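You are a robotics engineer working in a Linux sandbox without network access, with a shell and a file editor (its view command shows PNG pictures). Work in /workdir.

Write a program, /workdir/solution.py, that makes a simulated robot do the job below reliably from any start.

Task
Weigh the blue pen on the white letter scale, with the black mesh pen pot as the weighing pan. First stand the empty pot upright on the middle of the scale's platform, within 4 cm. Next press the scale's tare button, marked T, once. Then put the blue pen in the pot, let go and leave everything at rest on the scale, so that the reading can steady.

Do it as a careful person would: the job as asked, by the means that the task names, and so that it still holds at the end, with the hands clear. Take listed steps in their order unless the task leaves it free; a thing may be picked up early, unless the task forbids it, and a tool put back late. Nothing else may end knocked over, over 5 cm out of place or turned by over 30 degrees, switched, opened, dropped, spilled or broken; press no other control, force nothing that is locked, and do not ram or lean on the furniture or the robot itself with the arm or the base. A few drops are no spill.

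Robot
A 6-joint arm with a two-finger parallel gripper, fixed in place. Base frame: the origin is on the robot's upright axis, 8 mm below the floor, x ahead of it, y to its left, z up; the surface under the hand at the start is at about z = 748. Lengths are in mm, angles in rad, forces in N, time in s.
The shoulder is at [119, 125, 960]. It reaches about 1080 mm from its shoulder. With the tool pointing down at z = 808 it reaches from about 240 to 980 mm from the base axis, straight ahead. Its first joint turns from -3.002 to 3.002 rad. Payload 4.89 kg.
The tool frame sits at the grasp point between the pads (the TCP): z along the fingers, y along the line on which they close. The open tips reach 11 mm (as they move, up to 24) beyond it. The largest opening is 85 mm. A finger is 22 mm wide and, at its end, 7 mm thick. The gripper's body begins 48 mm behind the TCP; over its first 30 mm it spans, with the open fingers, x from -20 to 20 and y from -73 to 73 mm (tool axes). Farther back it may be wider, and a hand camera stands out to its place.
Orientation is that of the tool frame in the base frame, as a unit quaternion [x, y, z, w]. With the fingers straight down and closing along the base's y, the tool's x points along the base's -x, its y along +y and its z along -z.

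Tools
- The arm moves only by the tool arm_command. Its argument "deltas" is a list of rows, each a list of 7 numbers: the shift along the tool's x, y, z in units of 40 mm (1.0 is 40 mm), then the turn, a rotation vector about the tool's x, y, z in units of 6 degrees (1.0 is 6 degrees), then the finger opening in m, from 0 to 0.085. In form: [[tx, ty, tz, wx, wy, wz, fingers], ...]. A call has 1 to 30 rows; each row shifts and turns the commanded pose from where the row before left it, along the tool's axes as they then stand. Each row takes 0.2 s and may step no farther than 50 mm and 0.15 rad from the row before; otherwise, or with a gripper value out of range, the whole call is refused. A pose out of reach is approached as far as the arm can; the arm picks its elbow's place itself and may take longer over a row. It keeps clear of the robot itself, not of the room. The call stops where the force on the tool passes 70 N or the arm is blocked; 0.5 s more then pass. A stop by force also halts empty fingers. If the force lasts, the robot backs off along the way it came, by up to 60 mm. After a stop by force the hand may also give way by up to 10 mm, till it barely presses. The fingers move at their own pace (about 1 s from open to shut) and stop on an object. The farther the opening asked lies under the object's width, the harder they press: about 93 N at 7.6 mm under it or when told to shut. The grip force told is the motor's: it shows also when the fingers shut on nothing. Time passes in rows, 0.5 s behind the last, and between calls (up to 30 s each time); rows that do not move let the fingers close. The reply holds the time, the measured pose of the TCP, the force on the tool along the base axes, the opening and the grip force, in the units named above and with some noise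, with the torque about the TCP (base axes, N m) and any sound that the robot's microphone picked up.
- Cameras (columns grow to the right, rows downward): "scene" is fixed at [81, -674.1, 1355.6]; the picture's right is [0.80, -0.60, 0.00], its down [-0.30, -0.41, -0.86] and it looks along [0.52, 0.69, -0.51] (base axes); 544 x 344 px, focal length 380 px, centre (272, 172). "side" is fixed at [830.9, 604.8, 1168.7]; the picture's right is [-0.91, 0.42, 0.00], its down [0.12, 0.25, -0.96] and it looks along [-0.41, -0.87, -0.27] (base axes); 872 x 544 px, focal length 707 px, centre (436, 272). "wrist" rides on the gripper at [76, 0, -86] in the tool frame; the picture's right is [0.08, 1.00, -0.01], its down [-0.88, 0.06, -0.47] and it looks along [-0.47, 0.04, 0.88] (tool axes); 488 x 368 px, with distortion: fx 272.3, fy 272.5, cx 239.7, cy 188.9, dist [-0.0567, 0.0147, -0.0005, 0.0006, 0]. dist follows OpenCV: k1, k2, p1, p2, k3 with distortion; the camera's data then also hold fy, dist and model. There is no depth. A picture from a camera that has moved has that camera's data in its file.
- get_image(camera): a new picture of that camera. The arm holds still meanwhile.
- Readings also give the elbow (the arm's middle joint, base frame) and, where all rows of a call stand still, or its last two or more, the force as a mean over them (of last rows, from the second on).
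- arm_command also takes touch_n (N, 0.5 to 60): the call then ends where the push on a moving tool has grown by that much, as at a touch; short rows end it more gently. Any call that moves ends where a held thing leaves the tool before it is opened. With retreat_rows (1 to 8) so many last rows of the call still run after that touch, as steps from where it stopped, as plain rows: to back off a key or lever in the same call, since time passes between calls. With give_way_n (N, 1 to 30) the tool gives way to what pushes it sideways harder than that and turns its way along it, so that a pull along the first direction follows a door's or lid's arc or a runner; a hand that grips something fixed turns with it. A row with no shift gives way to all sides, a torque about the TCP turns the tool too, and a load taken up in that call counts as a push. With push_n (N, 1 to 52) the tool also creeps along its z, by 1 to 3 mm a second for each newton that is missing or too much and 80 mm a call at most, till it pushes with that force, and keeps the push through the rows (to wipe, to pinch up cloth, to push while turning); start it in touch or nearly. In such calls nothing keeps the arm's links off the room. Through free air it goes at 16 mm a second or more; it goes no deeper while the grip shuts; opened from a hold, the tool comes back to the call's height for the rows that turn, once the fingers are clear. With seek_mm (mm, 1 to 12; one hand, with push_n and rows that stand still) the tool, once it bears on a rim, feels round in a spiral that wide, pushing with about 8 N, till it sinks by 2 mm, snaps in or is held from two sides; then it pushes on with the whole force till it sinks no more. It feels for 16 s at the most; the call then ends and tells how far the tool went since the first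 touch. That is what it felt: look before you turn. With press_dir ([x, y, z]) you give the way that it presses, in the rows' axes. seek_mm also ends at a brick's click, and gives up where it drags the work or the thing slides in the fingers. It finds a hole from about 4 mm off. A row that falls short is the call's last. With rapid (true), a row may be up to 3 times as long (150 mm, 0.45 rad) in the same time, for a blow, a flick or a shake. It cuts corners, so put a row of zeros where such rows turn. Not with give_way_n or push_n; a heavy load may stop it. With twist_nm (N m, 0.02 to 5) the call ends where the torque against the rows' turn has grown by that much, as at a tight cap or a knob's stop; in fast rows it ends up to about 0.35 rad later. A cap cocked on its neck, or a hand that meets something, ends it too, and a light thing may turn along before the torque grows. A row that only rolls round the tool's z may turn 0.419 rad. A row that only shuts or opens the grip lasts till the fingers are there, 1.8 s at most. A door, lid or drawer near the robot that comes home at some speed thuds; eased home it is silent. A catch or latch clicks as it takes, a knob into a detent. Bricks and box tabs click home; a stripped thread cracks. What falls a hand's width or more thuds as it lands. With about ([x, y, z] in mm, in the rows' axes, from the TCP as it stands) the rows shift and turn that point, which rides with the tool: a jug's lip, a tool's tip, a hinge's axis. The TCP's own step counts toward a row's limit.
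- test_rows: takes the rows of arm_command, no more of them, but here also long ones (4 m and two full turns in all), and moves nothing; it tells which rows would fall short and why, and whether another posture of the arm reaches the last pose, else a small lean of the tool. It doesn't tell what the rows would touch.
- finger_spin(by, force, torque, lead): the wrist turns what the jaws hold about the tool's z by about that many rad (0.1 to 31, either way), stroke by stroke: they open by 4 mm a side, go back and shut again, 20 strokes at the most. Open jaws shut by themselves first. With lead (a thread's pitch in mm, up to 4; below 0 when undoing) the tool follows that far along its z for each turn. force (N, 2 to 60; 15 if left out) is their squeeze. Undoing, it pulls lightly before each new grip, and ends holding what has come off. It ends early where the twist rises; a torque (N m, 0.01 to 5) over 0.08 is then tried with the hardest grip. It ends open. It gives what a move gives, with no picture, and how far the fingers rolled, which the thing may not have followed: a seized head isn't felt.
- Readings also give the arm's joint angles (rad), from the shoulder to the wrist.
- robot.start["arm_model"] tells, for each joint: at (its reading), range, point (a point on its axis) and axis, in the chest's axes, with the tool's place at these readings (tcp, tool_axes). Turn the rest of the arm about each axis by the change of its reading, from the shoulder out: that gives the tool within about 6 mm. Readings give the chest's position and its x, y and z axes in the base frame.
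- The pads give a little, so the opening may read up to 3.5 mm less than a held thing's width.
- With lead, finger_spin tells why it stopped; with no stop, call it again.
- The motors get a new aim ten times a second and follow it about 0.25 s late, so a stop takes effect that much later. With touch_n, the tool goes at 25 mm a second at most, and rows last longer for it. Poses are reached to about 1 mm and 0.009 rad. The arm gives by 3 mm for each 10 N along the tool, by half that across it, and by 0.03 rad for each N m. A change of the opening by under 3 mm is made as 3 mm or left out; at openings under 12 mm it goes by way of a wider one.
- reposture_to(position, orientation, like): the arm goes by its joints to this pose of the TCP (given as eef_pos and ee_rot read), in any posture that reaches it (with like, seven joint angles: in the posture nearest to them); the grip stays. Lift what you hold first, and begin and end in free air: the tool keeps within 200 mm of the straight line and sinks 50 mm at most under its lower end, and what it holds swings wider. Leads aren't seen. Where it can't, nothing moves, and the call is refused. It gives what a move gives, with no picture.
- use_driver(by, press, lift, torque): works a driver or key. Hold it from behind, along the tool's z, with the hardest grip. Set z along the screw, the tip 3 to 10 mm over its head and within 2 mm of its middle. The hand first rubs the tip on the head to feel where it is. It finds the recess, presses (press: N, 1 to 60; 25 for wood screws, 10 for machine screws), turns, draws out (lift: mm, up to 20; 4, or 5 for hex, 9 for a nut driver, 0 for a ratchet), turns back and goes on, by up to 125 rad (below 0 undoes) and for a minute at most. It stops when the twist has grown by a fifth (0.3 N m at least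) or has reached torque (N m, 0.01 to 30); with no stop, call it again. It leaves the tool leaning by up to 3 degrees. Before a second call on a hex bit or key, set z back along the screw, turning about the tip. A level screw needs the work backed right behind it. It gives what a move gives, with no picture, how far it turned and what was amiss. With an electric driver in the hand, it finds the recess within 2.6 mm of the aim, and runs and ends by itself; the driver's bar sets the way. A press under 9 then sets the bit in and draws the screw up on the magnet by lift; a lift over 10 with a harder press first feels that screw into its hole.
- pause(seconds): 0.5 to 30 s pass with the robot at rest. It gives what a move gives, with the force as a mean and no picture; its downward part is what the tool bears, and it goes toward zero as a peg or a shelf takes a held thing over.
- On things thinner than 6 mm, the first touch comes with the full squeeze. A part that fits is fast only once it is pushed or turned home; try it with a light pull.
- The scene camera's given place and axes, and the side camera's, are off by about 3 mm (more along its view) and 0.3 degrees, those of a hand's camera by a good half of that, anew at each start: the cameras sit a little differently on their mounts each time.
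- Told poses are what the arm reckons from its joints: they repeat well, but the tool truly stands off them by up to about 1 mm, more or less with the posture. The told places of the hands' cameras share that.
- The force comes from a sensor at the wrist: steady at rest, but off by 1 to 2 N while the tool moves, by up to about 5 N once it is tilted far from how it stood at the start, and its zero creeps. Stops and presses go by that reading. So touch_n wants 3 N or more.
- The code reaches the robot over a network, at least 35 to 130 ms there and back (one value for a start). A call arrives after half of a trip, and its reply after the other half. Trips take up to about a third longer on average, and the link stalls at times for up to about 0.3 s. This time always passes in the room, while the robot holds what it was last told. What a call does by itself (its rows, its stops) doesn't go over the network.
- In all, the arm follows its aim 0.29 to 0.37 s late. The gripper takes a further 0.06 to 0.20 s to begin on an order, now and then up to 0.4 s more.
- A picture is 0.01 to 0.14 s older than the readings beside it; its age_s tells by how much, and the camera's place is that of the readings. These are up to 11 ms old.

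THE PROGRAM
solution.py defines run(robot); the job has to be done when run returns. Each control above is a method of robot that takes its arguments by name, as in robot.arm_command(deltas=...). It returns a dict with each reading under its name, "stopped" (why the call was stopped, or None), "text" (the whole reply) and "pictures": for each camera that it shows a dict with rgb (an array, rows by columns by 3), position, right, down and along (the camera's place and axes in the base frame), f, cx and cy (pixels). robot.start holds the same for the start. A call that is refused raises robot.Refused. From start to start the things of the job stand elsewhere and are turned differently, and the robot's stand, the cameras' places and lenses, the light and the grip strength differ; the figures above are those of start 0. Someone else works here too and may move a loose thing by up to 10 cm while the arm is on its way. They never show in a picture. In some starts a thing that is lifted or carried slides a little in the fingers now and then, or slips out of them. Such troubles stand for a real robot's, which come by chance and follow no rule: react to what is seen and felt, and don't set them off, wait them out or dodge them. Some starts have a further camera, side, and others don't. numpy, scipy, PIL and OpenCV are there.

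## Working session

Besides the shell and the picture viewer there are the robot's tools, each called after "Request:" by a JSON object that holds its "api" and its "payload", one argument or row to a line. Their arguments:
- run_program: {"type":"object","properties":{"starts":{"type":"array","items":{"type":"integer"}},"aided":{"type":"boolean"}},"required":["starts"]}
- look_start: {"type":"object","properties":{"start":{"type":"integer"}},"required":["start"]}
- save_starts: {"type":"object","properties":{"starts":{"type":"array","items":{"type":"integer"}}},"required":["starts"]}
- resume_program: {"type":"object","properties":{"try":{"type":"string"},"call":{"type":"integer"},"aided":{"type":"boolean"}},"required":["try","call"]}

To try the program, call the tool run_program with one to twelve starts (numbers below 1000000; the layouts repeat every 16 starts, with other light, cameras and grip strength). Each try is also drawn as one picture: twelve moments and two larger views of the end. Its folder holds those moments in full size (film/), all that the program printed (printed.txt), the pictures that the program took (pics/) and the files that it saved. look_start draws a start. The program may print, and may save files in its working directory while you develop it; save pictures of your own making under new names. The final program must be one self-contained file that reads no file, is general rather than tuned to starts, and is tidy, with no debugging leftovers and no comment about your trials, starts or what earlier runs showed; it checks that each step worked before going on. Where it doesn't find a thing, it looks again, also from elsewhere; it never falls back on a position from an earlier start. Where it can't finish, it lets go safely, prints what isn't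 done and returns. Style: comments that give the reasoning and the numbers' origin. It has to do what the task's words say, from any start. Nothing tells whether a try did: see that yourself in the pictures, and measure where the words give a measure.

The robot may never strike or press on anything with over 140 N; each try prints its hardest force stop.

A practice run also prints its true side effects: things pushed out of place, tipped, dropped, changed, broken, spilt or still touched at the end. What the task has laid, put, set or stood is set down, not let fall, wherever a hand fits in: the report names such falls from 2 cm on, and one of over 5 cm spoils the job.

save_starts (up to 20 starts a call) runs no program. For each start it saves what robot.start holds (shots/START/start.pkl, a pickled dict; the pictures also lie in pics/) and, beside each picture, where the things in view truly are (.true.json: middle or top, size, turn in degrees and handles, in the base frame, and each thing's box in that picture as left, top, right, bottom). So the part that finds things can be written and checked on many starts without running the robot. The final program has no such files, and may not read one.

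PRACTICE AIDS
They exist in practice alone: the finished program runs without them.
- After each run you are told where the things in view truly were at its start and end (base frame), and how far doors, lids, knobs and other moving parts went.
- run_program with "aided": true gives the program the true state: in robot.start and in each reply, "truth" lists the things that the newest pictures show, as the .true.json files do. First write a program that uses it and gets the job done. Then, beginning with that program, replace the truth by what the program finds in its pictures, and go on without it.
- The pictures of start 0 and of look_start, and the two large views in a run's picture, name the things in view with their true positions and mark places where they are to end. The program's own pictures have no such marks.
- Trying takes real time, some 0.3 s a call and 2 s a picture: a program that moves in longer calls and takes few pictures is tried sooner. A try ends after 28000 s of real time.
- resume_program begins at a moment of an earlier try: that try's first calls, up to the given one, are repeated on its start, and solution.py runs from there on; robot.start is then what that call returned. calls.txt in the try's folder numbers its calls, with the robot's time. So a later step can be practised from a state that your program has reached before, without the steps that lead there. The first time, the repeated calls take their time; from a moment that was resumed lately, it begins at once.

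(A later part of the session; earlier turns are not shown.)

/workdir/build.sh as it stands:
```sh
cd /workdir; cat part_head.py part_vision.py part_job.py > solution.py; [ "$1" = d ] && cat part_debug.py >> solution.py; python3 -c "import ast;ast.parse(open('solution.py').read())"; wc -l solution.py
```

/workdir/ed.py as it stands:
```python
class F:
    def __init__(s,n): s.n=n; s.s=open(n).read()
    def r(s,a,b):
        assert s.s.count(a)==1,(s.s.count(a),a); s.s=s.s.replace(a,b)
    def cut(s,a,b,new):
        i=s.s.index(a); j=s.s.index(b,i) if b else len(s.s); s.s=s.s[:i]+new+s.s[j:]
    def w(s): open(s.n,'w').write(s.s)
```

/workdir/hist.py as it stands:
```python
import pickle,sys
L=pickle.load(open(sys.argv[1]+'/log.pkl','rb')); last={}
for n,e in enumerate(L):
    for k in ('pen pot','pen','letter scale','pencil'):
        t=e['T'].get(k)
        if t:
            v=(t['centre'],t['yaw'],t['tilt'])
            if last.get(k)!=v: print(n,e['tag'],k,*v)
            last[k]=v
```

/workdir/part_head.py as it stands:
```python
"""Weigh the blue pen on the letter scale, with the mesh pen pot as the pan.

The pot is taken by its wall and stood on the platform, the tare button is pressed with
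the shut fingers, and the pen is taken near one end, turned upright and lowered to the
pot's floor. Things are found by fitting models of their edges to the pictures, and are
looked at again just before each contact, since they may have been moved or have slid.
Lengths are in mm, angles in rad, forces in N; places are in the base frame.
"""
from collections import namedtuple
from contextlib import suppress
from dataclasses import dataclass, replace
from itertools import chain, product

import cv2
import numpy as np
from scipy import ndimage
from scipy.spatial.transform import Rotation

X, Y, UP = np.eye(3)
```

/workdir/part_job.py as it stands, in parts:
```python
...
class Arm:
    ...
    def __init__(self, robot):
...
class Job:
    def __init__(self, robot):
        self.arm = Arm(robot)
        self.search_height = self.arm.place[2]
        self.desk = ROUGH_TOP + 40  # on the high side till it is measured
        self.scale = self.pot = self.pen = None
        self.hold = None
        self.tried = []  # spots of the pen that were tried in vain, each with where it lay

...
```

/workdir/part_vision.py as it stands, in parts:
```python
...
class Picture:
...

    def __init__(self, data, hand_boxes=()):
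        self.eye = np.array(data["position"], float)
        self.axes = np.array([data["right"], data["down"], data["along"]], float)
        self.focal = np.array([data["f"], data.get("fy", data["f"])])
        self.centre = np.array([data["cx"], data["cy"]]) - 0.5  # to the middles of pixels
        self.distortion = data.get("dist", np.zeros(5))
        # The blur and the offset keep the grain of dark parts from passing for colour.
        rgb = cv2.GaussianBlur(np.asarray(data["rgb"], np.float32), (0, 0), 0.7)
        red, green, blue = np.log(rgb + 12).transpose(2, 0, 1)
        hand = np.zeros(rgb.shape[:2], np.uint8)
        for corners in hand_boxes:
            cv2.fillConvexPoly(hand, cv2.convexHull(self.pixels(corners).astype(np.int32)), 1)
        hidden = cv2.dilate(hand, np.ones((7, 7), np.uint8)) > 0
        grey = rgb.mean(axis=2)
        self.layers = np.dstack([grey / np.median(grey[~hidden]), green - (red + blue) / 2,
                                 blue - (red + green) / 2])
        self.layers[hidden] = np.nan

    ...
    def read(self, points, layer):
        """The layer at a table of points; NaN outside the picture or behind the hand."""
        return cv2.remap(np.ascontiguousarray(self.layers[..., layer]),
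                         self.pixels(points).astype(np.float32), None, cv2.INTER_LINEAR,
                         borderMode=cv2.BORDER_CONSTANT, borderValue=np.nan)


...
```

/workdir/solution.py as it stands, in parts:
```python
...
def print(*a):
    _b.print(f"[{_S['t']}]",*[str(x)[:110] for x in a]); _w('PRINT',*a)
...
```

Request:
{"api": "run_program", "payload": {
  "starts": [111,112,113,114,115,116,117,118,119,120,121,122],
  "aided": true
}}

```text
start 111: the program ran to its end; ended at 207 s after 144 calls; force stops 0; side effects: none; picture: runs/019_start111/film.png
truly, at the start (base frame, mm): pen pot middle [713.0, 10.0, 716.0], turned 135.0 degrees; letter scale pan top [785.0, -203.0, 687.0], turned -107.0 degrees; letter scale tare button middle [678.0, -224.0, 688.0], slid to -0.0 (shut 0.0, open 2.0); pen middle [639.0, -325.0, 675.0], turned -30.0 degrees; pencil middle [602.0, -487.0, 674.0], turned -90.0 degrees; ink pad middle [724.0, -442.0, 678.0], turned -88.0 degrees; letter scale middle [769.0, -199.0, 679.0], turned -107.0 degrees; pink envelope middle [697.0, -565.0, 671.0], turned -2.0 degrees
truly, at the end (base frame, mm): pen pot middle [786.0, -198.0, 733.0], turned 131.0 degrees; letter scale pan top [785.0, -203.0, 687.0], turned -107.0 degrees; letter scale tare button middle [678.0, -224.0, 688.0], slid to -0.0 (shut 0.0, open 2.0); pen middle [791.0, -202.0, 746.0], turned -20.0 degrees; letter scale middle [769.0, -199.0, 679.0], turned -107.0 degrees
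truly, parts that move: letter scale tare button slides from 0 (shut) to 2 (open) mm: -0 at the start, -0 to -0 on the way, -0 at the end; letterbox door turns from 0 (shut) to 112 (open) degrees: 0 at the start, 0 to 0 on the way, 0 at the end; letterbox lock turns from 0 (shut) to 90 (open) degrees: 0 at the start, 0 to 0 on the way, 0 at the end
[207.3] Done: the pen rests in the pot on the tared scale.

start 112: the program ran to its end; ended at 215 s after 142 calls; force stops 0; side effects: none; picture: runs/019_start112/film.png
truly, at the start (base frame, mm): pen pot middle [625.0, 89.0, 799.0], turned -83.0 degrees; letter scale pan top [696.0, -148.0, 767.0], turned -95.0 degrees; letter scale tare button middle [585.0, -195.0, 768.0], slid to -0.0 (shut 0.0, open 2.0); pen middle [480.0, -307.0, 753.0], turned 27.0 degrees
truly, at the end (base frame, mm): pen pot middle [696.0, -148.0, 817.0], turned -82.0 degrees; letter scale pan top [696.0, -148.0, 767.0], turned -95.0 degrees; letter scale tare button middle [585.0, -195.0, 768.0], slid to -0.0 (shut 0.0, open 2.0); pen middle [710.0, -156.0, 836.0], turned -17.0 degrees; letter scale middle [678.0, -146.0, 758.0], turned -95.0 degrees
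truly, parts that move: letter scale tare button slides from 0 (shut) to 2 (open) mm: -0 at the start, -0 to -0 on the way, -0 at the end; letterbox door turns from 0 (shut) to 112 (open) degrees: 0 at the start, 0 to 0 on the way, 0 at the end
[214.7] Done: the pen rests in the pot on the tared scale.

start 113: the program ran to its end; ended at 230 s after 146 calls; force stops 0; side effects: none; picture: runs/019_start113/film.png
truly, at the start (base frame, mm): pen pot middle [514.0, 254.0, 750.0], turned -1.0 degrees; letter scale pan top [624.0, 0.0, 720.0], turned -64.0 degrees; letter scale tare button middle [557.0, -92.0, 721.0], slid to -0.0 (shut 0.0, open 2.0); pen middle [496.0, -194.0, 708.0], turned -87.0 degrees; pencil middle [503.0, -320.0, 707.0], turned -34.0 degrees; letter scale middle [609.0, -7.0, 712.0], turned -64.0 degrees; ink pad middle [708.0, -328.0, 710.0], turned -72.0 degrees
truly, at the end (base frame, mm): pen pot middle [621.0, 1.0, 768.0], turned 5.0 degrees; letter scale pan top [624.0, 0.0, 720.0], turned -64.0 degrees; letter scale tare button middle [557.0, -92.0, 721.0], slid to -0.0 (shut 0.0, open 2.0); pen middle [627.0, 1.0, 781.0], turned 6.0 degrees; letter scale middle [609.0, -7.0, 712.0], turned -64.0 degrees; black key middle [804.0, 237.0, 841.0], turned 6.0 degrees
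truly, parts that move: letter scale tare button slides from 0 (shut) to 2 (open) mm: -0 at the start, -0 to -0 on the way, -0 at the end; letterbox door turns from 0 (shut) to 112 (open) degrees: 0 at the start, 0 to 0 on the way, 0 at the end; letterbox lock turns from 0 (shut) to 90 (open) degrees: 0 at the start, 0 to 0 on the way, 0 at the end
[230.1] Done: the pen rests in the pot on the tared scale.

start 114: the program ran to its end; ended at 219 s after 143 calls; force stops 0; side effects: none; picture: runs/019_start114/film.png
truly, at the start (base frame, mm): pen pot middle [662.0, 101.0, 788.0], turned -36.0 degrees; letter scale pan top [679.0, -192.0, 757.0], turned -78.0 degrees; letter scale tare button middle [586.0, -269.0, 758.0], slid to -0.0 (shut 0.0, open 2.0); pen middle [543.0, -418.0, 743.0], turned 87.0 degrees; letter scale middle [661.0, -196.0, 747.0], turned -78.0 degrees; pencil middle [414.0, -462.0, 742.0], turned -75.0 degrees
truly, at the end (base frame, mm): pen pot middle [677.0, -192.0, 807.0], turned -34.0 degrees; letter scale pan top [679.0, -192.0, 757.0], turned -78.0 degrees; letter scale tare button middle [586.0, -269.0, 758.0], slid to -0.0 (shut 0.0, open 2.0); pen middle [683.0, -189.0, 820.0], turned 172.0 degrees; letter scale middle [661.0, -196.0, 747.0], turned -78.0 degrees; pencil middle [414.0, -462.0, 742.0], turned -75.0 degrees
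truly, parts that move: letter scale tare button slides from 0 (shut) to 2 (open) mm: -0 at the start, -0 to -0 on the way, -0 at the end; letterbox door turns from 0 (shut) to 112 (open) degrees: 0 at the start, 0 to 0 on the way, 0 at the end
[218.9] Done: the pen rests in the pot on the tared scale.

start 115: the program ran to its end; ended at 228 s after 144 calls; force stops 0; side effects: none; picture: runs/019_start115/film.png
truly, at the start (base frame, mm): pen pot middle [600.0, 55.0, 739.0], turned 65.0 degrees; letter scale pan top [681.0, -219.0, 709.0], turned -103.0 degrees; letter scale tare button middle [571.0, -249.0, 710.0], slid to -0.0 (shut 0.0, open 2.0); pen middle [507.0, -346.0, 696.0], turned 22.0 degrees; pencil middle [391.0, -527.0, 695.0], turned -117.0 degrees
truly, at the end (base frame, mm): pen pot middle [676.0, -220.0, 756.0], turned 70.0 degrees; letter scale pan top [681.0, -219.0, 709.0], turned -103.0 degrees; letter scale tare button middle [571.0, -249.0, 710.0], slid to -0.0 (shut 0.0, open 2.0); pen middle [681.0, -220.0, 769.0], turned 160.0 degrees; letter scale middle [664.0, -216.0, 700.0], turned -103.0 degrees
truly, parts that move: letter scale tare button slides from 0 (shut) to 2 (open) mm: -0 at the start, -0 to -0 on the way, -0 at the end; letterbox lock turns from 0 (shut) to 90 (open) degrees: 0 at the start, 0 to 0 on the way, 0 at the end; letterbox door turns from 0 (shut) to 112 (open) degrees: 0 at the start, 0 to 0 on the way, 0 at the end
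[228.1] Done: the pen rests in the pot on the tared scale.

start 116: the program ran to its end; ended at 207 s after 138 calls; force stops 0; side effects: none; picture: runs/019_start116/film.png
truly, at the start (base frame, mm): pen pot middle [549.0, 82.0, 733.0], turned 97.0 degrees; letter scale pan top [624.0, -96.0, 703.0], turned -85.0 degrees; letter scale tare button middle [530.0, -158.0, 704.0], slid to -0.0 (shut 0.0, open 2.0); pen middle [519.0, -279.0, 690.0], turned 42.0 degrees; letter scale middle [607.0, -98.0, 694.0], turned -85.0 degrees; ink pad middle [676.0, -379.0, 693.0], turned -117.0 degrees
truly, at the end (base frame, mm): pen pot middle [624.0, -95.0, 750.0], turned 97.0 degrees; letter scale pan top [624.0, -96.0, 703.0], turned -85.0 degrees; letter scale tare button middle [530.0, -158.0, 704.0], slid to -0.0 (shut 0.0, open 2.0); pen middle [627.0, -99.0, 763.0], turned 168.0 degrees; letter scale middle [607.0, -98.0, 694.0], turned -85.0 degrees; black key middle [814.0, 144.0, 822.0], turned 1.0 degrees
truly, parts that move: letter scale tare button slides from 0 (shut) to 2 (open) mm: -0 at the start, -0 to -0 on the way, -0 at the end; letterbox lock turns from 0 (shut) to 90 (open) degrees: 0 at the start, 0 to 0 on the way, 0 at the end; letterbox door turns from 0 (shut) to 112 (open) degrees: 0 at the start, 0 to 0 on the way, 0 at the end
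[206.6] Done: the pen rests in the pot on the tared scale.

start 117: the program ran to its end; ended at 343 s after 215 calls; force stops 0; side effects: none; picture: runs/019_start117/film.png
truly, at the start (base frame, mm): pen pot middle [608.0, -9.0, 795.0], turned 132.0 degrees; letter scale pan top [647.0, -257.0, 763.0], turned -81.0 degrees; letter scale tare button middle [550.0, -330.0, 764.0], slid to -0.0 (shut 0.0, open 2.0); pen middle [471.0, -584.0, 749.0], turned -98.0 degrees; letter scale middle [629.0, -260.0, 754.0], turned -81.0 degrees
truly, at the end (base frame, mm): pen pot middle [647.0, -254.0, 814.0], turned 142.0 degrees; letter scale pan top [647.0, -257.0, 763.0], turned -81.0 degrees; letter scale tare button middle [550.0, -330.0, 764.0], slid to -0.0 (shut 0.0, open 2.0); pen middle [652.0, -254.0, 828.0], turned 160.0 degrees; letter scale middle [629.0, -260.0, 754.0], turned -81.0 degrees
truly, parts that move: letter scale tare button slides from 0 (shut) to 2 (open) mm: -0 at the start, -0 to -0 on the way, -0 at the end; letterbox door turns from 0 (shut) to 112 (open) degrees: 0 at the start, 0 to 0 on the way, 0 at the end; desk lamp switch slides from 0 (shut) to 2 (open) mm: -0 at the start, -0 to -0 on the way, -0 at the end
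[49.1] Setback: a move was stopped in row 4: the held thing left the tool.
[71.2] Setback: the pot is no longer where it was.
[226.7] Setback: a move was stopped in row 3: the held thing left the tool.
[343.4] Done: the pen rests in the pot on the tared scale.

start 118: the program ran to its end; ended at 219 s after 142 calls; force stops 0; side effects: none; picture: runs/019_start118/film.png
truly, at the start (base frame, mm): pen pot middle [512.0, 207.0, 793.0], turned 90.0 degrees; letter scale pan top [642.0, -2.0, 761.0], turned -105.0 degrees; letter scale tare button middle [523.0, -28.0, 762.0], slid to -0.0 (shut 0.0, open 2.0); pen middle [472.0, -203.0, 748.0], turned -78.0 degrees; letter scale middle [624.0, 3.0, 752.0], turned -105.0 degrees; black key middle [813.0, 267.0, 890.0], turned 4.0 degrees; letterbox door middle [817.0, 328.0, 885.0], turned to 0.0 degrees (shut 0.0, open 112.0); letterbox middle [863.0, 332.0, 894.0], turned -86.0 degrees
truly, at the end (base frame, mm): pen pot middle [643.0, 0.0, 812.0], turned 87.0 degrees; letter scale pan top [642.0, -2.0, 761.0], turned -105.0 degrees; letter scale tare button middle [523.0, -28.0, 762.0], slid to -0.0 (shut 0.0, open 2.0); pen middle [649.0, -3.0, 826.0], turned -4.0 degrees; letter scale middle [624.0, 3.0, 752.0], turned -105.0 degrees; pencil middle [414.0, -301.0, 746.0], turned -105.0 degrees; black key middle [813.0, 267.0, 890.0], turned 4.0 degrees
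truly, parts that move: letter scale tare button slides from 0 (shut) to 2 (open) mm: -0 at the start, -0 to -0 on the way, -0 at the end; letterbox door turns from 0 (shut) to 112 (open) degrees: 0 at the start, 0 to 0 on the way, 0 at the end; top drawer slides from 0 (shut) to 393 (open) mm: 0 at the start, 0 to 0 on the way, 0 at the end
[219.4] Done: the pen rests in the pot on the tared scale.

start 119: the program ran to its end; ended at 265 s after 177 calls; force stops 0; side effects: none; picture: runs/019_start119/film.png
truly, at the start (base frame, mm): pen pot middle [638.0, 84.0, 718.0], turned 14.0 degrees; letter scale pan top [770.0, -208.0, 690.0], turned -109.0 degrees; letter scale tare button middle [661.0, -225.0, 691.0], slid to -0.0 (shut 0.0, open 2.0); pen middle [536.0, -326.0, 678.0], turned 118.0 degrees; letter scale middle [754.0, -203.0, 681.0], turned -109.0 degrees; pencil middle [614.0, -461.0, 676.0], turned -96.0 degrees
truly, at the end (base frame, mm): pen pot middle [769.0, -207.0, 735.0], turned 17.0 degrees; letter scale pan top [770.0, -208.0, 690.0], turned -109.0 degrees; letter scale tare button middle [661.0, -225.0, 691.0], slid to -0.0 (shut 0.0, open 2.0); pen middle [773.0, -207.0, 748.0], turned 167.0 degrees; letter scale middle [754.0, -203.0, 681.0], turned -109.0 degrees
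truly, parts that move: letter scale tare button slides from 0 (shut) to 2 (open) mm: -0 at the start, -0 to -0 on the way, -0 at the end; letterbox door turns from 0 (shut) to 112 (open) degrees: 0 at the start, 0 to 0 on the way, 0 at the end; letterbox lock turns from 0 (shut) to 90 (open) degrees: 0 at the start, 0 to 0 on the way, 0 at the end; top drawer slides from 0 (shut) to 353 (open) mm: 0 at the start, 0 to 0 on the way, 0 at the end; middle drawer slides from 0 (shut) to 353 (open) mm: 0 at the start, 0 to 0 on the way, 0 at the end
[151.4] Setback: the pen is no longer where it was.
[265.2] Done: the pen rests in the pot on the tared scale.

start 120: the program ran to its end; ended at 211 s after 144 calls; force stops 0; side effects: none; picture: runs/019_start120/film.png
truly, at the start (base frame, mm): pen pot middle [545.0, 60.0, 747.0], turned 81.0 degrees; letter scale pan top [659.0, -185.0, 717.0], turned -92.0 degrees; letter scale tare button middle [556.0, -234.0, 718.0], slid to -0.0 (shut 0.0, open 2.0); pen middle [522.0, -374.0, 704.0], turned 113.0 degrees; letter scale middle [642.0, -185.0, 708.0], turned -92.0 degrees; ink pad middle [694.0, -369.0, 707.0], turned -105.0 degrees
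truly, at the end (base frame, mm): pen pot middle [661.0, -185.0, 764.0], turned 81.0 degrees; letter scale pan top [659.0, -185.0, 717.0], turned -92.0 degrees; letter scale tare button middle [556.0, -234.0, 718.0], slid to -0.0 (shut 0.0, open 2.0); pen middle [665.0, -182.0, 778.0], turned 172.0 degrees; letter scale middle [642.0, -185.0, 708.0], turned -92.0 degrees; ink pad middle [694.0, -369.0, 707.0], turned -105.0 degrees
truly, parts that move: letter scale tare button slides from 0 (shut) to 2 (open) mm: -0 at the start, -0 to -0 on the way, -0 at the end; letterbox door turns from 0 (shut) to 112 (open) degrees: 0 at the start, 0 to 0 on the way, 0 at the end
[210.7] Done: the pen rests in the pot on the tared scale.

start 121: the program ran to its end; ended at 228 s after 140 calls; force stops 0; side effects: none; picture: runs/019_start121/film.png
truly, at the start (base frame, mm): pen pot middle [630.0, -17.0, 744.0], turned 136.0 degrees; letter scale pan top [674.0, -209.0, 714.0], turned -91.0 degrees; letter scale tare button middle [573.0, -261.0, 715.0], slid to -0.0 (shut 0.0, open 2.0); pen middle [550.0, -488.0, 702.0], turned -89.0 degrees; black key middle [853.0, 176.0, 834.0], turned 3.0 degrees; letterbox door middle [858.0, 233.0, 829.0], turned to 0.0 degrees (shut 0.0, open 112.0)
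truly, at the end (base frame, mm): pen pot middle [673.0, -209.0, 761.0], turned 139.0 degrees; letter scale pan top [674.0, -209.0, 714.0], turned -91.0 degrees; letter scale tare button middle [573.0, -261.0, 715.0], slid to -0.0 (shut 0.0, open 2.0); pen middle [691.0, -210.0, 781.0], turned 167.0 degrees; letter scale middle [657.0, -209.0, 705.0], turned -91.0 degrees
truly, parts that move: letter scale tare button slides from 0 (shut) to 2 (open) mm: -0 at the start, -0 to -0 on the way, -0 at the end; letterbox door turns from 0 (shut) to 112 (open) degrees: 0 at the start, 0 to 0 on the way, 0 at the end; top drawer slides from 0 (shut) to 365 (open) mm: 0 at the start, 0 to 0 on the way, 0 at the end
[228.4] Done: the pen rests in the pot on the tared scale.

start 122: the program ran to its end; ended at 275 s after 171 calls; force stops 0; side effects: none; picture: runs/019_start122/film.png
truly, at the start (base frame, mm): pen pot middle [614.0, 17.0, 787.0], turned -178.0 degrees; letter scale pan top [707.0, -271.0, 755.0], turned -108.0 degrees; letter scale tare button middle [587.0, -291.0, 756.0], slid to -0.0 (shut 0.0, open 2.0); pen middle [553.0, -445.0, 741.0], turned 71.0 degrees; black key middle [912.0, 130.0, 884.0], turned -2.0 degrees; letterbox door middle [924.0, 190.0, 879.0], turned to 0.0 degrees (shut 0.0, open 112.0)
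truly, at the end (base frame, mm): pen pot middle [706.0, -270.0, 806.0], turned 180.0 degrees; letter scale pan top [707.0, -271.0, 755.0], turned -108.0 degrees; letter scale tare button middle [587.0, -291.0, 756.0], slid to -0.0 (shut 0.0, open 2.0); pen middle [710.0, -274.0, 820.0], turned 156.0 degrees; letter scale middle [689.0, -265.0, 746.0], turned -108.0 degrees
truly, parts that move: letter scale tare button slides from 0 (shut) to 2 (open) mm: -0 at the start, -0 to -0 on the way, -0 at the end; letterbox door turns from 0 (shut) to 112 (open) degrees: 0 at the start, 0 to 0 on the way, 0 at the end
[154.6] Setback: the pen is no longer where it was.
[275.0] Done: the pen rests in the pot on the tared scale.
```

View /workdir/runs/019_start112/film.png

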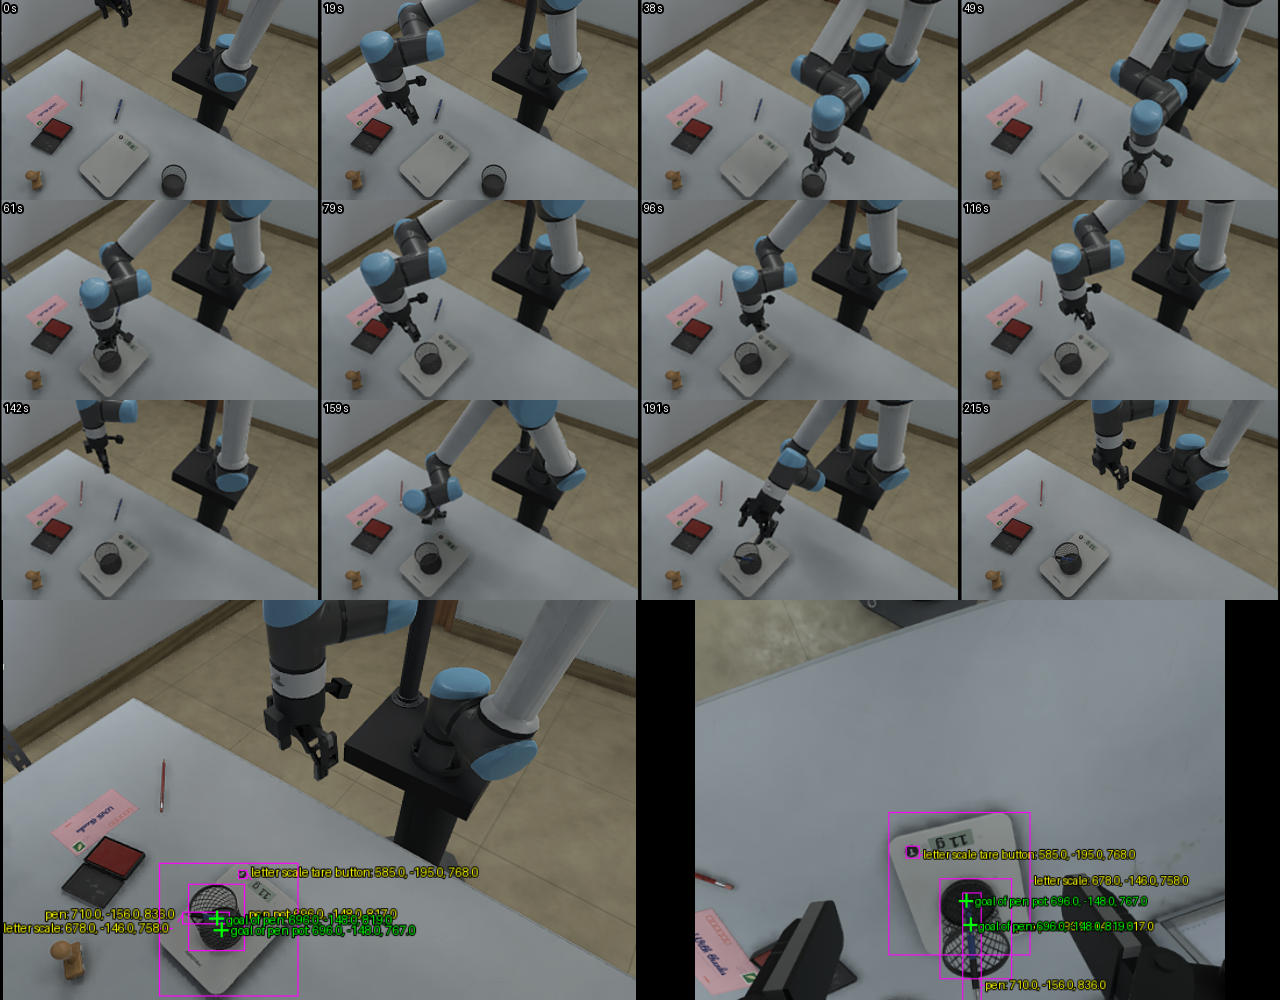

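```bash
cd /workdir; python hist.py runs/019_start112 | tail -5; python hist.py runs/019_start121 | tail -4; grep -H SOUND runs/019_start*/trace.txt; sed -n '/take/,/Setback: the pot/p' runs/019_start117/trace.txt | head -20 | cut -c1-200; python hist.py runs/019_start117
```

```text
16 measure_pot pen pot [696.0, -147.0, 817.0] -82.0 0
31 check_hold pen [528.0, -288.0, 867.0] -9.0 75
32 check_hold pen [712.0, -155.0, 964.0] -13.0 71
33 measure_pot pen pot [696.0, -148.0, 817.0] -82.0 0
33 measure_pot pen [710.0, -156.0, 836.0] -17.0 62
31 check_hold pen [561.0, -449.0, 810.0] 164.0 75
32 check_hold pen [691.0, -214.0, 898.0] 161.0 77
33 measure_pot pen pot [673.0, -209.0, 761.0] 139.0 0
33 measure_pot pen [691.0, -210.0, 781.0] 167.0 67
runs/019_start111/trace.txt:[101.2] SOUND click
runs/019_start112/trace.txt:[107.3] SOUND click
runs/019_start113/trace.txt:[114.8] SOUND click
runs/019_start114/trace.txt:[109.1] SOUND click
runs/019_start115/trace.txt:[112.3] SOUND click
runs/019_start116/trace.txt:[98.8] SOUND click
runs/019_start117/trace.txt:[164.1] SOUND click
runs/019_start118/trace.txt:[107.9] SOUND click
runs/019_start119/trace.txt:[109.7] SOUND click
runs/019_start120/trace.txt:[105.5] SOUND click
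runs/019_start121/trace.txt:[110.5] SOUND click
runs/019_start122/trace.txt:[110.3] SOUND click
[44.4] pic 10 wrist take
[46.5] # 31 take 1  [568.5, -8.8, 839.4] [0.2, -0.6, 0.7] 4.3 j7 1.299 
[49.1] # 33 lift_pot 4  [568.5, -8.8, 877.2] [0.5, -0.1, -0.7] 0.0 j7 1.299 stopped in row 4: the held thing left the tool; th
[49.1] PRINT Setback: a move was stopped in row 4: the held thing left the tool.
[50.8] # 34 release 5  [568.3, -8.9, 922.2] [0.2, 0.1, -0.6] 0.0 j7 1.299 
[51.9] # 35 rise 2  [568.5, -8.7, 960.9] [-0.4, -1.0, -0.2] 0.0 j7 1.299 
[53.8] # 36 view 1  [568.4, -8.7, 960.9] [-0.1, -0.6, -0.1] 85.1 j7 1.299 
[57.9] # 37 travel 17  [599.4, 54.2, 960.5] [-0.2, -0.9, 0.5] 85.1 j7 -0.134 
[59.0] pic 11 wrist measure_pot
[60.3] # 40 travel 3  [599.0, -25.7, 959.9] [0.1, 0.3, -0.2] 85.1 j7 -0.283 
[61.4] pic 12 wrist measure_pot
[61.4] POT [-0.6  0.9  1.7] tilt 0.0 0 [-1.6 -1.8]
[64.6] # 43 close_in 1  [599.1, -25.3, 959.9] [-0.2, 0.6, -0.3] 40.3 j7 -0.288 
[68.9] # 44 travel 18  [559.7, -5.6, 960.6] [0.5, -0.8, 0.4] 40.3 j7 1.3 
[70.2] # 45 travel 3  [558.9, -5.9, 894.5] [0.4, -0.3, 1.3] 40.3 j7 1.302 
[71.2] pic 13 wrist close_in
[71.2] PRINT Setback: the pot is no longer where it was.
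[99.0] pic 17 wrist take
[101.0] # 66 take 1  [565.8, 56.6, 840.6] [0.1, -0.8, 0.9] 5.6 j7 1.312 
[103.5] # 68 lift_pot 4  [565.6, 56.6, 877.8] [0.6, -0.3, -1.2] 5.6 j7 1.312 
0 look_around pen pot [608.0, -9.0, 795.0] 132.0 0
0 look_around pen [471.0, -584.0, 749.0] -98.0 0
0 look_around letter scale [629.0, -260.0, 754.0] -81.0 0
3 triangulate pencil [362.0, -578.0, 748.0] -133.0 0
11 measure_pot pen pot [599.0, -7.0, 795.0] 134.0 0
13 close_in pen pot [605.0, 60.0, 795.0] 131.0 0
18 check_hold pen pot [604.0, 60.0, 832.0] 131.0 0
20 check_hold pen pot [617.0, -49.0, 832.0] 131.0 0
22 check_hold pen pot [632.0, -157.0, 832.0] 136.0 1
24 check_hold pen pot [647.0, -254.0, 835.0] 140.0 1
25 measure_pot pen pot [646.0, -254.0, 814.0] 142.0 0
40 measure_pot pen [474.0, -582.0, 750.0] -96.0 36
49 check_hold pen [490.0, -536.0, 863.0] 159.0 80
50 check_hold pen [665.0, -262.0, 958.0] 158.0 80
51 measure_pot pen pot [647.0, -254.0, 814.0] 142.0 0
51 measure_pot pen [652.0, -254.0, 828.0] 160.0 62
```

```bash
cd /workdir && sh build.sh && awk 'length>100{print FILENAME": "FNR": "length": "$0}' solution.py; python -m pyflakes solution.py; python -m pycodestyle --max-line-length=100 solution.py 2>&1 | head; grep -n -i "start\b\|trial\|run \|debug\|practice" solution.py
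```

```text
1153 solution.py
solution.py: 375: 101:     for heading, lean, aside, end in product(np.radians(range(0, 360, 8)), np.arange(0.2, 0.7, 0.11),
solution.py: 800: 101:         return replace(thing, origin=arm.place + arm.axes @ thing.origin, axes=arm.axes @ thing.axes)
python3.13: No module named pycodestyle
472:        self.note(robot.start)
473:        pictures = robot.start["pictures"]
481:        model = robot.start["arm_model"]
511:        """Run the rows, 30 a call; gives the reason if they were stopped."""
python3.13: No module named pyflakes
```

```bash
cd /workdir && python - <<'E'
from ed import F
v=F('part_vision.py')
v.r('''    for heading, lean, aside, end in product(np.radians(range(0, 360, 8)), np.arange(0.2, 0.7, 0.11),
                                             range(-24, 25, 6), (1, -1)):
''','''    # From the floor's edge to the opposite rim, it leans by 0.65 rad.
    headings, leans = np.radians(range(0, 360, 8)), np.arange(0.2, 0.7, 0.11)
    for heading, lean, aside, end in product(headings, leans, range(-24, 25, 6), (1, -1)):
''')
v.r("def __init__(self, data, hand_boxes=()):","def __init__(self, data, masked_boxes=()):")
v.r("for corners in hand_boxes:","for corners in masked_boxes:")
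v.w()
f=F('part_job.py')
f.r('''        return replace(thing, origin=arm.place + arm.axes @ thing.origin, axes=arm.axes @ thing.axes)
''','''        return replace(thing, origin=arm.place + arm.axes @ thing.origin,
                       axes=arm.axes @ thing.axes)
''')
f.w()
E
sh build.sh && python - <<'E'
import ast,re,collections
src=open('/workdir/solution.py').read(); t=ast.parse(src)
names=[]
for n in ast.walk(t):
    if isinstance(n,(ast.FunctionDef,ast.ClassDef)): names.append(n.name)
    if isinstance(n,(ast.Import,ast.ImportFrom)): names+= [a.asname or a.name for a in n.names]
for n in t.body:
    if isinstance(n,ast.Assign):
        for x in ast.walk(n.targets[0]):
            if isinstance(x,ast.Name): names.append(x.id)
print([n for n in names if len(re.findall(r'\b'+n+r'\b',src))<2])
E
sh build.sh d
```

```text
1155 solution.py
['run']
1203 solution.py
```

Request:
{"api": "run_program", "payload": {
  "starts": [123,124,125,126,127,128,129,130,131,133,137,138],
  "aided": true
}}

```text
start 123: the program ran to its end; ended at 216 s after 144 calls; force stops 0; side effects: none; picture: runs/020_start123/film.png
truly, at the start (base frame, mm): pen pot middle [511.0, -36.0, 718.0], turned -146.0 degrees; letter scale pan top [713.0, -151.0, 689.0], turned -83.0 degrees; letter scale tare button middle [622.0, -214.0, 690.0], slid to -0.0 (shut 0.0, open 2.0); pen middle [436.0, -274.0, 677.0], turned 112.0 degrees; pencil middle [535.0, -429.0, 676.0], turned -70.0 degrees; ink pad middle [707.0, -412.0, 679.0], turned -93.0 degrees; pink envelope middle [646.0, -529.0, 673.0], turned 0.0 degrees
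truly, at the end (base frame, mm): pen pot middle [710.0, -149.0, 735.0], turned -146.0 degrees; letter scale pan top [713.0, -151.0, 689.0], turned -83.0 degrees; letter scale tare button middle [622.0, -214.0, 690.0], slid to -0.0 (shut 0.0, open 2.0); pen middle [727.0, -150.0, 754.0], turned 173.0 degrees; letter scale middle [696.0, -153.0, 681.0], turned -83.0 degrees
truly, parts that move: letter scale tare button slides from 0 (shut) to 2 (open) mm: -0 at the start, -0 to -0 on the way, -0 at the end; letterbox door turns from 0 (shut) to 112 (open) degrees: 0 at the start, 0 to 0 on the way, 0 at the end; top drawer slides from 0 (shut) to 357 (open) mm: 0 at the start, 0 to 0 on the way, 0 at the end
[216.3] Done: the pen rests in the pot on the tared scale.

start 124: the program ran to its end; ended at 220 s after 145 calls; force stops 0; side effects: none; picture: runs/020_start124/film.png
truly, at the start (base frame, mm): pen pot middle [693.0, 177.0, 747.0], turned -81.0 degrees; letter scale pan top [693.0, -154.0, 716.0], turned -95.0 degrees; letter scale tare button middle [587.0, -199.0, 717.0], slid to -0.0 (shut 0.0, open 2.0); pen middle [495.0, -249.0, 704.0], turned 87.0 degrees; pencil middle [512.0, -470.0, 703.0], turned -138.0 degrees
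truly, at the end (base frame, mm): pen pot middle [693.0, -152.0, 764.0], turned -81.0 degrees; letter scale pan top [693.0, -154.0, 716.0], turned -95.0 degrees; letter scale tare button middle [587.0, -199.0, 717.0], slid to -0.0 (shut 0.0, open 2.0); pen middle [698.0, -154.0, 777.0], turned 165.0 degrees; letter scale middle [675.0, -153.0, 708.0], turned -95.0 degrees
truly, parts that move: letter scale tare button slides from 0 (shut) to 2 (open) mm: -0 at the start, -0 to -0 on the way, -0 at the end; letterbox door turns from 0 (shut) to 112 (open) degrees: 0 at the start, 0 to 0 on the way, 0 at the end; letterbox lock turns from 0 (shut) to 90 (open) degrees: 0 at the start, 0 to 0 on the way, 0 at the end; top drawer slides from 0 (shut) to 371 (open) mm: 0 at the start, 0 to 0 on the way, 0 at the end
[220.4] Done: the pen rests in the pot on the tared scale.

start 125: the program ran to its end; ended at 275 s after 177 calls; force stops 0; side effects: none; picture: runs/020_start125/film.png
truly, at the start (base frame, mm): pen pot middle [549.0, -48.0, 717.0], turned 178.0 degrees; letter scale pan top [652.0, -220.0, 688.0], turned -79.0 degrees; letter scale tare button middle [568.0, -288.0, 689.0], slid to -0.0 (shut 0.0, open 2.0); pen middle [498.0, -384.0, 676.0], turned -148.0 degrees; letter scale middle [636.0, -224.0, 680.0], turned -79.0 degrees
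truly, at the end (base frame, mm): pen pot middle [647.0, -222.0, 733.0], turned -173.0 degrees; letter scale pan top [652.0, -220.0, 688.0], turned -79.0 degrees; letter scale tare button middle [568.0, -288.0, 689.0], slid to -0.0 (shut 0.0, open 2.0); pen middle [652.0, -225.0, 746.0], turned -23.0 degrees; letter scale middle [636.0, -224.0, 680.0], turned -79.0 degrees
truly, parts that move: letter scale tare button slides from 0 (shut) to 2 (open) mm: -0 at the start, -0 to -0 on the way, -0 at the end; letterbox door turns from 0 (shut) to 112 (open) degrees: 0 at the start, 0 to 0 on the way, 0 at the end; top drawer slides from 0 (shut) to 350 (open) mm: 0 at the start, 0 to 0 on the way, 0 at the end
[45.4] Setback: a move was stopped in row 4: the held thing left the tool.
[68.5] Setback: the pot is no longer where it was.
[275.0] Done: the pen rests in the pot on the tared scale.

start 126: the program ran to its end; ended at 257 s after 166 calls; force stops 0; side effects: none; picture: runs/020_start126/film.png
truly, at the start (base frame, mm): pen pot middle [603.0, 79.0, 722.0], turned -10.0 degrees; letter scale pan top [678.0, -130.0, 693.0], turned -83.0 degrees; letter scale tare button middle [588.0, -193.0, 694.0], slid to -0.0 (shut 0.0, open 2.0); pen middle [566.0, -353.0, 680.0], turned 144.0 degrees; letter scale middle [662.0, -132.0, 684.0], turned -83.0 degrees
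truly, at the end (base frame, mm): pen pot middle [678.0, -128.0, 738.0], turned -12.0 degrees; letter scale pan top [678.0, -130.0, 693.0], turned -83.0 degrees; letter scale tare button middle [588.0, -193.0, 694.0], slid to -0.0 (shut 0.0, open 2.0); pen middle [683.0, -121.0, 751.0], turned -174.0 degrees; letter scale middle [662.0, -132.0, 684.0], turned -83.0 degrees
truly, parts that move: letter scale tare button slides from 0 (shut) to 2 (open) mm: -0 at the start, -0 to -0 on the way, -0 at the end; letterbox lock turns from 0 (shut) to 90 (open) degrees: 0 at the start, 0 to 0 on the way, 0 at the end; letterbox door turns from 0 (shut) to 112 (open) degrees: 0 at the start, 0 to 0 on the way, 0 at the end; desk lamp switch slides from 0 (shut) to 2 (open) mm: -0 at the start, -0 to -0 on the way, -0 at the end
[146.6] Setback: the pen is no longer where it was.
[256.5] Done: the pen rests in the pot on the tared scale.

start 127: the program ran to its end; ended at 251 s after 168 calls; force stops 0; side effects: none; picture: runs/020_start127/film.png
truly, at the start (base frame, mm): pen pot middle [713.0, 10.0, 716.0], turned 135.0 degrees; letter scale pan top [785.0, -203.0, 687.0], turned -107.0 degrees; letter scale tare button middle [678.0, -224.0, 688.0], slid to -0.0 (shut 0.0, open 2.0); pen middle [639.0, -325.0, 675.0], turned -30.0 degrees
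truly, at the end (base frame, mm): pen pot middle [784.0, -198.0, 733.0], turned 134.0 degrees; letter scale pan top [785.0, -203.0, 687.0], turned -107.0 degrees; letter scale tare button middle [678.0, -224.0, 688.0], slid to -0.0 (shut 0.0, open 2.0); pen middle [789.0, -202.0, 746.0], turned -15.0 degrees; letter scale middle [769.0, -199.0, 679.0], turned -107.0 degrees
truly, parts that move: letter scale tare button slides from 0 (shut) to 2 (open) mm: -0 at the start, -0 to -0 on the way, -0 at the end; letterbox lock turns from 0 (shut) to 90 (open) degrees: 0 at the start, 0 to 0 on the way, 0 at the end; letterbox door turns from 0 (shut) to 112 (open) degrees: 0 at the start, 0 to 0 on the way, 0 at the end
[141.4] Setback: the pen is no longer where it was.
[251.5] Done: the pen rests in the pot on the tared scale.

start 128: the program ran to its end; ended at 219 s after 142 calls; force stops 0; side effects: none; picture: runs/020_start128/film.png
truly, at the start (base frame, mm): pen pot middle [625.0, 89.0, 799.0], turned -83.0 degrees; letter scale pan top [696.0, -148.0, 767.0], turned -95.0 degrees; letter scale tare button middle [585.0, -195.0, 768.0], slid to -0.0 (shut 0.0, open 2.0); pen middle [480.0, -307.0, 753.0], turned 27.0 degrees; letter scale middle [678.0, -146.0, 758.0], turned -95.0 degrees
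truly, at the end (base frame, mm): pen pot middle [696.0, -146.0, 817.0], turned -85.0 degrees; letter scale pan top [696.0, -148.0, 767.0], turned -95.0 degrees; letter scale tare button middle [585.0, -195.0, 768.0], slid to -0.0 (shut 0.0, open 2.0); pen middle [702.0, -148.0, 831.0], turned -19.0 degrees; letter scale middle [678.0, -146.0, 758.0], turned -95.0 degrees
truly, parts that move: letter scale tare button slides from 0 (shut) to 2 (open) mm: -0 at the start, -0 to -0 on the way, -0 at the end; letterbox door turns from 0 (shut) to 112 (open) degrees: 0 at the start, 0 to 0 on the way, 0 at the end
[218.8] Done: the pen rests in the pot on the tared scale.

start 129: the program ran to its end; ended at 219 s after 145 calls; force stops 0; side effects: none; picture: runs/020_start129/film.png
truly, at the start (base frame, mm): pen pot middle [514.0, 254.0, 750.0], turned -1.0 degrees; letter scale pan top [624.0, 0.0, 720.0], turned -64.0 degrees; letter scale tare button middle [557.0, -92.0, 721.0], slid to -0.0 (shut 0.0, open 2.0); pen middle [496.0, -194.0, 708.0], turned -87.0 degrees; black key middle [804.0, 237.0, 841.0], turned 6.0 degrees; letterbox lock middle [820.0, 231.0, 842.0], turned to 0.0 degrees (shut 0.0, open 90.0); letterbox door middle [806.0, 295.0, 837.0], turned to 0.0 degrees (shut 0.0, open 112.0); letter scale middle [609.0, -7.0, 712.0], turned -64.0 degrees; letterbox middle [849.0, 300.0, 845.0], turned -84.0 degrees
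truly, at the end (base frame, mm): pen pot middle [625.0, 1.0, 768.0], turned -1.0 degrees; letter scale pan top [624.0, 0.0, 720.0], turned -64.0 degrees; letter scale tare button middle [557.0, -92.0, 721.0], slid to -0.0 (shut 0.0, open 2.0); pen middle [640.0, -2.0, 787.0], turned -7.0 degrees; letter scale middle [609.0, -7.0, 712.0], turned -64.0 degrees; black key middle [804.0, 237.0, 841.0], turned 6.0 degrees; letterbox lock middle [820.0, 231.0, 842.0], turned to 0.0 degrees (shut 0.0, open 90.0)
truly, parts that move: letter scale tare button slides from 0 (shut) to 2 (open) mm: -0 at the start, -0 to -0 on the way, -0 at the end; letterbox lock turns from 0 (shut) to 90 (open) degrees: 0 at the start, 0 to 0 on the way, 0 at the end; letterbox door turns from 0 (shut) to 112 (open) degrees: 0 at the start, 0 to 0 on the way, 0 at the end; top drawer slides from 0 (shut) to 369 (open) mm: 0 at the start, 0 to 0 on the way, 0 at the end
[219.0] Done: the pen rests in the pot on the tared scale.

start 130: the program ran to its end; ended at 296 s after 187 calls; force stops 0; side effects: none; picture: runs/020_start130/film.png
truly, at the start (base frame, mm): pen pot middle [662.0, 101.0, 788.0], turned -36.0 degrees; letter scale pan top [679.0, -192.0, 757.0], turned -78.0 degrees; letter scale tare button middle [586.0, -269.0, 758.0], slid to -0.0 (shut 0.0, open 2.0); pen middle [543.0, -418.0, 743.0], turned 87.0 degrees; letter scale middle [661.0, -196.0, 747.0], turned -78.0 degrees; pencil middle [414.0, -462.0, 742.0], turned -75.0 degrees
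truly, at the end (base frame, mm): pen pot middle [678.0, -191.0, 807.0], turned -33.0 degrees; letter scale pan top [679.0, -192.0, 757.0], turned -78.0 degrees; letter scale tare button middle [586.0, -269.0, 758.0], slid to -0.0 (shut 0.0, open 2.0); pen middle [685.0, -191.0, 821.0], turned -16.0 degrees; letter scale middle [661.0, -196.0, 747.0], turned -78.0 degrees; pencil middle [414.0, -462.0, 742.0], turned -75.0 degrees
truly, parts that move: letter scale tare button slides from 0 (shut) to 2 (open) mm: -0 at the start, -0 to -0 on the way, -0 at the end; letterbox lock turns from 0 (shut) to 90 (open) degrees: 0 at the start, 0 to 0 on the way, 0 at the end; letterbox door turns from 0 (shut) to 112 (open) degrees: 0 at the start, 0 to 0 on the way, 0 at the end; top drawer slides from 0 (shut) to 389 (open) mm: 0 at the start, 0 to 0 on the way, 0 at the end; middle drawer slides from 0 (shut) to 389 (open) mm: 0 at the start, 0 to 0 on the way, 0 at the end; desk lamp switch slides from 0 (shut) to 2 (open) mm: -0 at the start, -0 to -0 on the way, -0 at the end
[176.2] Setback: a move was stopped in row 5: the held thing left the tool.
[295.6] Done: the pen rests in the pot on the tared scale.

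start 131: the program ran to its end; ended at 396 s after 246 calls; force stops 0; side effects: none; picture: runs/020_start131/film.png
truly, at the start (base frame, mm): pen pot middle [600.0, 54.0, 739.0], turned 65.0 degrees; letter scale pan top [681.0, -220.0, 709.0], turned -103.0 degrees; letter scale tare button middle [570.0, -250.0, 710.0], slid to -0.0 (shut 0.0, open 2.0); pen middle [507.0, -346.0, 696.0], turned 22.0 degrees; letter scale middle [664.0, -216.0, 700.0], turned -103.0 degrees
truly, at the end (base frame, mm): pen pot middle [680.0, -219.0, 756.0], turned 79.0 degrees; letter scale pan top [681.0, -220.0, 709.0], turned -103.0 degrees; letter scale tare button middle [570.0, -250.0, 710.0], slid to -0.0 (shut 0.0, open 2.0); pen middle [686.0, -214.0, 770.0], turned 5.0 degrees; letter scale middle [664.0, -216.0, 700.0], turned -103.0 degrees
truly, parts that move: letter scale tare button slides from 0 (shut) to 2 (open) mm: -0 at the start, -0 to -0 on the way, -0 at the end; letterbox door turns from 0 (shut) to 112 (open) degrees: 0 at the start, 0 to 0 on the way, 0 at the end; letterbox lock turns from 0 (shut) to 90 (open) degrees: 0 at the start, 0 to 0 on the way, 0 at the end
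[210.6] Setback: a move was stopped in row 8: the held thing left the tool.
[279.4] Setback: the pen first had to be fetched from a cramped spot.
[395.5] Done: the pen rests in the pot on the tared scale.

start 133: the program ran to its end; ended at 235 s after 144 calls; force stops 0; side effects: none; picture: runs/020_start133/film.png
truly, at the start (base frame, mm): pen pot middle [608.0, -9.0, 795.0], turned 132.0 degrees; letter scale pan top [647.0, -257.0, 763.0], turned -81.0 degrees; letter scale tare button middle [550.0, -330.0, 764.0], slid to -0.0 (shut 0.0, open 2.0); pen middle [471.0, -584.0, 749.0], turned -98.0 degrees; black key middle [871.0, 185.0, 892.0], turned -3.0 degrees; letterbox lock middle [887.0, 176.0, 893.0], turned to 0.0 degrees (shut 0.0, open 90.0); letter scale middle [629.0, -260.0, 754.0], turned -81.0 degrees
truly, at the end (base frame, mm): pen pot middle [647.0, -255.0, 814.0], turned 132.0 degrees; letter scale pan top [647.0, -257.0, 763.0], turned -81.0 degrees; letter scale tare button middle [550.0, -330.0, 764.0], slid to -0.0 (shut 0.0, open 2.0); pen middle [653.0, -251.0, 827.0], turned 169.0 degrees; letter scale middle [629.0, -260.0, 754.0], turned -81.0 degrees
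truly, parts that move: letter scale tare button slides from 0 (shut) to 2 (open) mm: -0 at the start, -0 to -0 on the way, -0 at the end; letterbox lock turns from 0 (shut) to 90 (open) degrees: 0 at the start, 0 to 0 on the way, 0 at the end; letterbox door turns from 0 (shut) to 112 (open) degrees: 0 at the start, 0 to 0 on the way, 0 at the end; top drawer slides from 0 (shut) to 394 (open) mm: 0 at the start, 0 to 0 on the way, 0 at the end; middle drawer slides from 0 (shut) to 394 (open) mm: 0 at the start, 0 to 0 on the way, 0 at the end; desk lamp switch slides from 0 (shut) to 2 (open) mm: -0 at the start, -0 to -0 on the way, -0 at the end
[235.0] Done: the pen rests in the pot on the tared scale.

start 137: the program ran to its end; ended at 271 s after 166 calls; force stops 0; side effects: none; picture: runs/020_start137/film.png
truly, at the start (base frame, mm): pen pot middle [630.0, -16.0, 744.0], turned 136.0 degrees; letter scale pan top [674.0, -209.0, 714.0], turned -91.0 degrees; letter scale tare button middle [573.0, -260.0, 715.0], slid to -0.0 (shut 0.0, open 2.0); pen middle [551.0, -488.0, 702.0], turned -89.0 degrees; letter scale middle [657.0, -209.0, 705.0], turned -91.0 degrees
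truly, at the end (base frame, mm): pen pot middle [674.0, -208.0, 761.0], turned 136.0 degrees; letter scale pan top [674.0, -209.0, 714.0], turned -91.0 degrees; letter scale tare button middle [573.0, -260.0, 715.0], slid to -0.0 (shut 0.0, open 2.0); pen middle [679.0, -210.0, 774.0], turned -14.0 degrees; letter scale middle [657.0, -209.0, 705.0], turned -91.0 degrees
truly, parts that move: letter scale tare button slides from 0 (shut) to 2 (open) mm: -0 at the start, -0 to -0 on the way, -0 at the end; letterbox door turns from 0 (shut) to 112 (open) degrees: 0 at the start, 0 to 0 on the way, 0 at the end
[152.7] Setback: the pen is no longer where it was.
[271.1] Done: the pen rests in the pot on the tared scale.

start 138: the program ran to its end; ended at 234 s after 143 calls; force stops 0; side effects: none; picture: runs/020_start138/film.png
truly, at the start (base frame, mm): pen pot middle [614.0, 18.0, 787.0], turned -178.0 degrees; letter scale pan top [707.0, -270.0, 755.0], turned -108.0 degrees; letter scale tare button middle [587.0, -290.0, 756.0], slid to -0.0 (shut 0.0, open 2.0); pen middle [553.0, -445.0, 741.0], turned 71.0 degrees; pencil middle [419.0, -575.0, 740.0], turned -86.0 degrees
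truly, at the end (base frame, mm): pen pot middle [709.0, -269.0, 806.0], turned 180.0 degrees; letter scale pan top [707.0, -270.0, 755.0], turned -108.0 degrees; letter scale tare button middle [587.0, -290.0, 756.0], slid to -0.0 (shut 0.0, open 2.0); pen middle [713.0, -272.0, 819.0], turned 151.0 degrees; letter scale middle [689.0, -265.0, 746.0], turned -108.0 degrees
truly, parts that move: letter scale tare button slides from 0 (shut) to 2 (open) mm: -0 at the start, -0 to -0 on the way, -0 at the end; letterbox door turns from 0 (shut) to 112 (open) degrees: 0 at the start, 0 to 0 on the way, 0 at the end
[233.8] Done: the pen rests in the pot on the tared scale.
```

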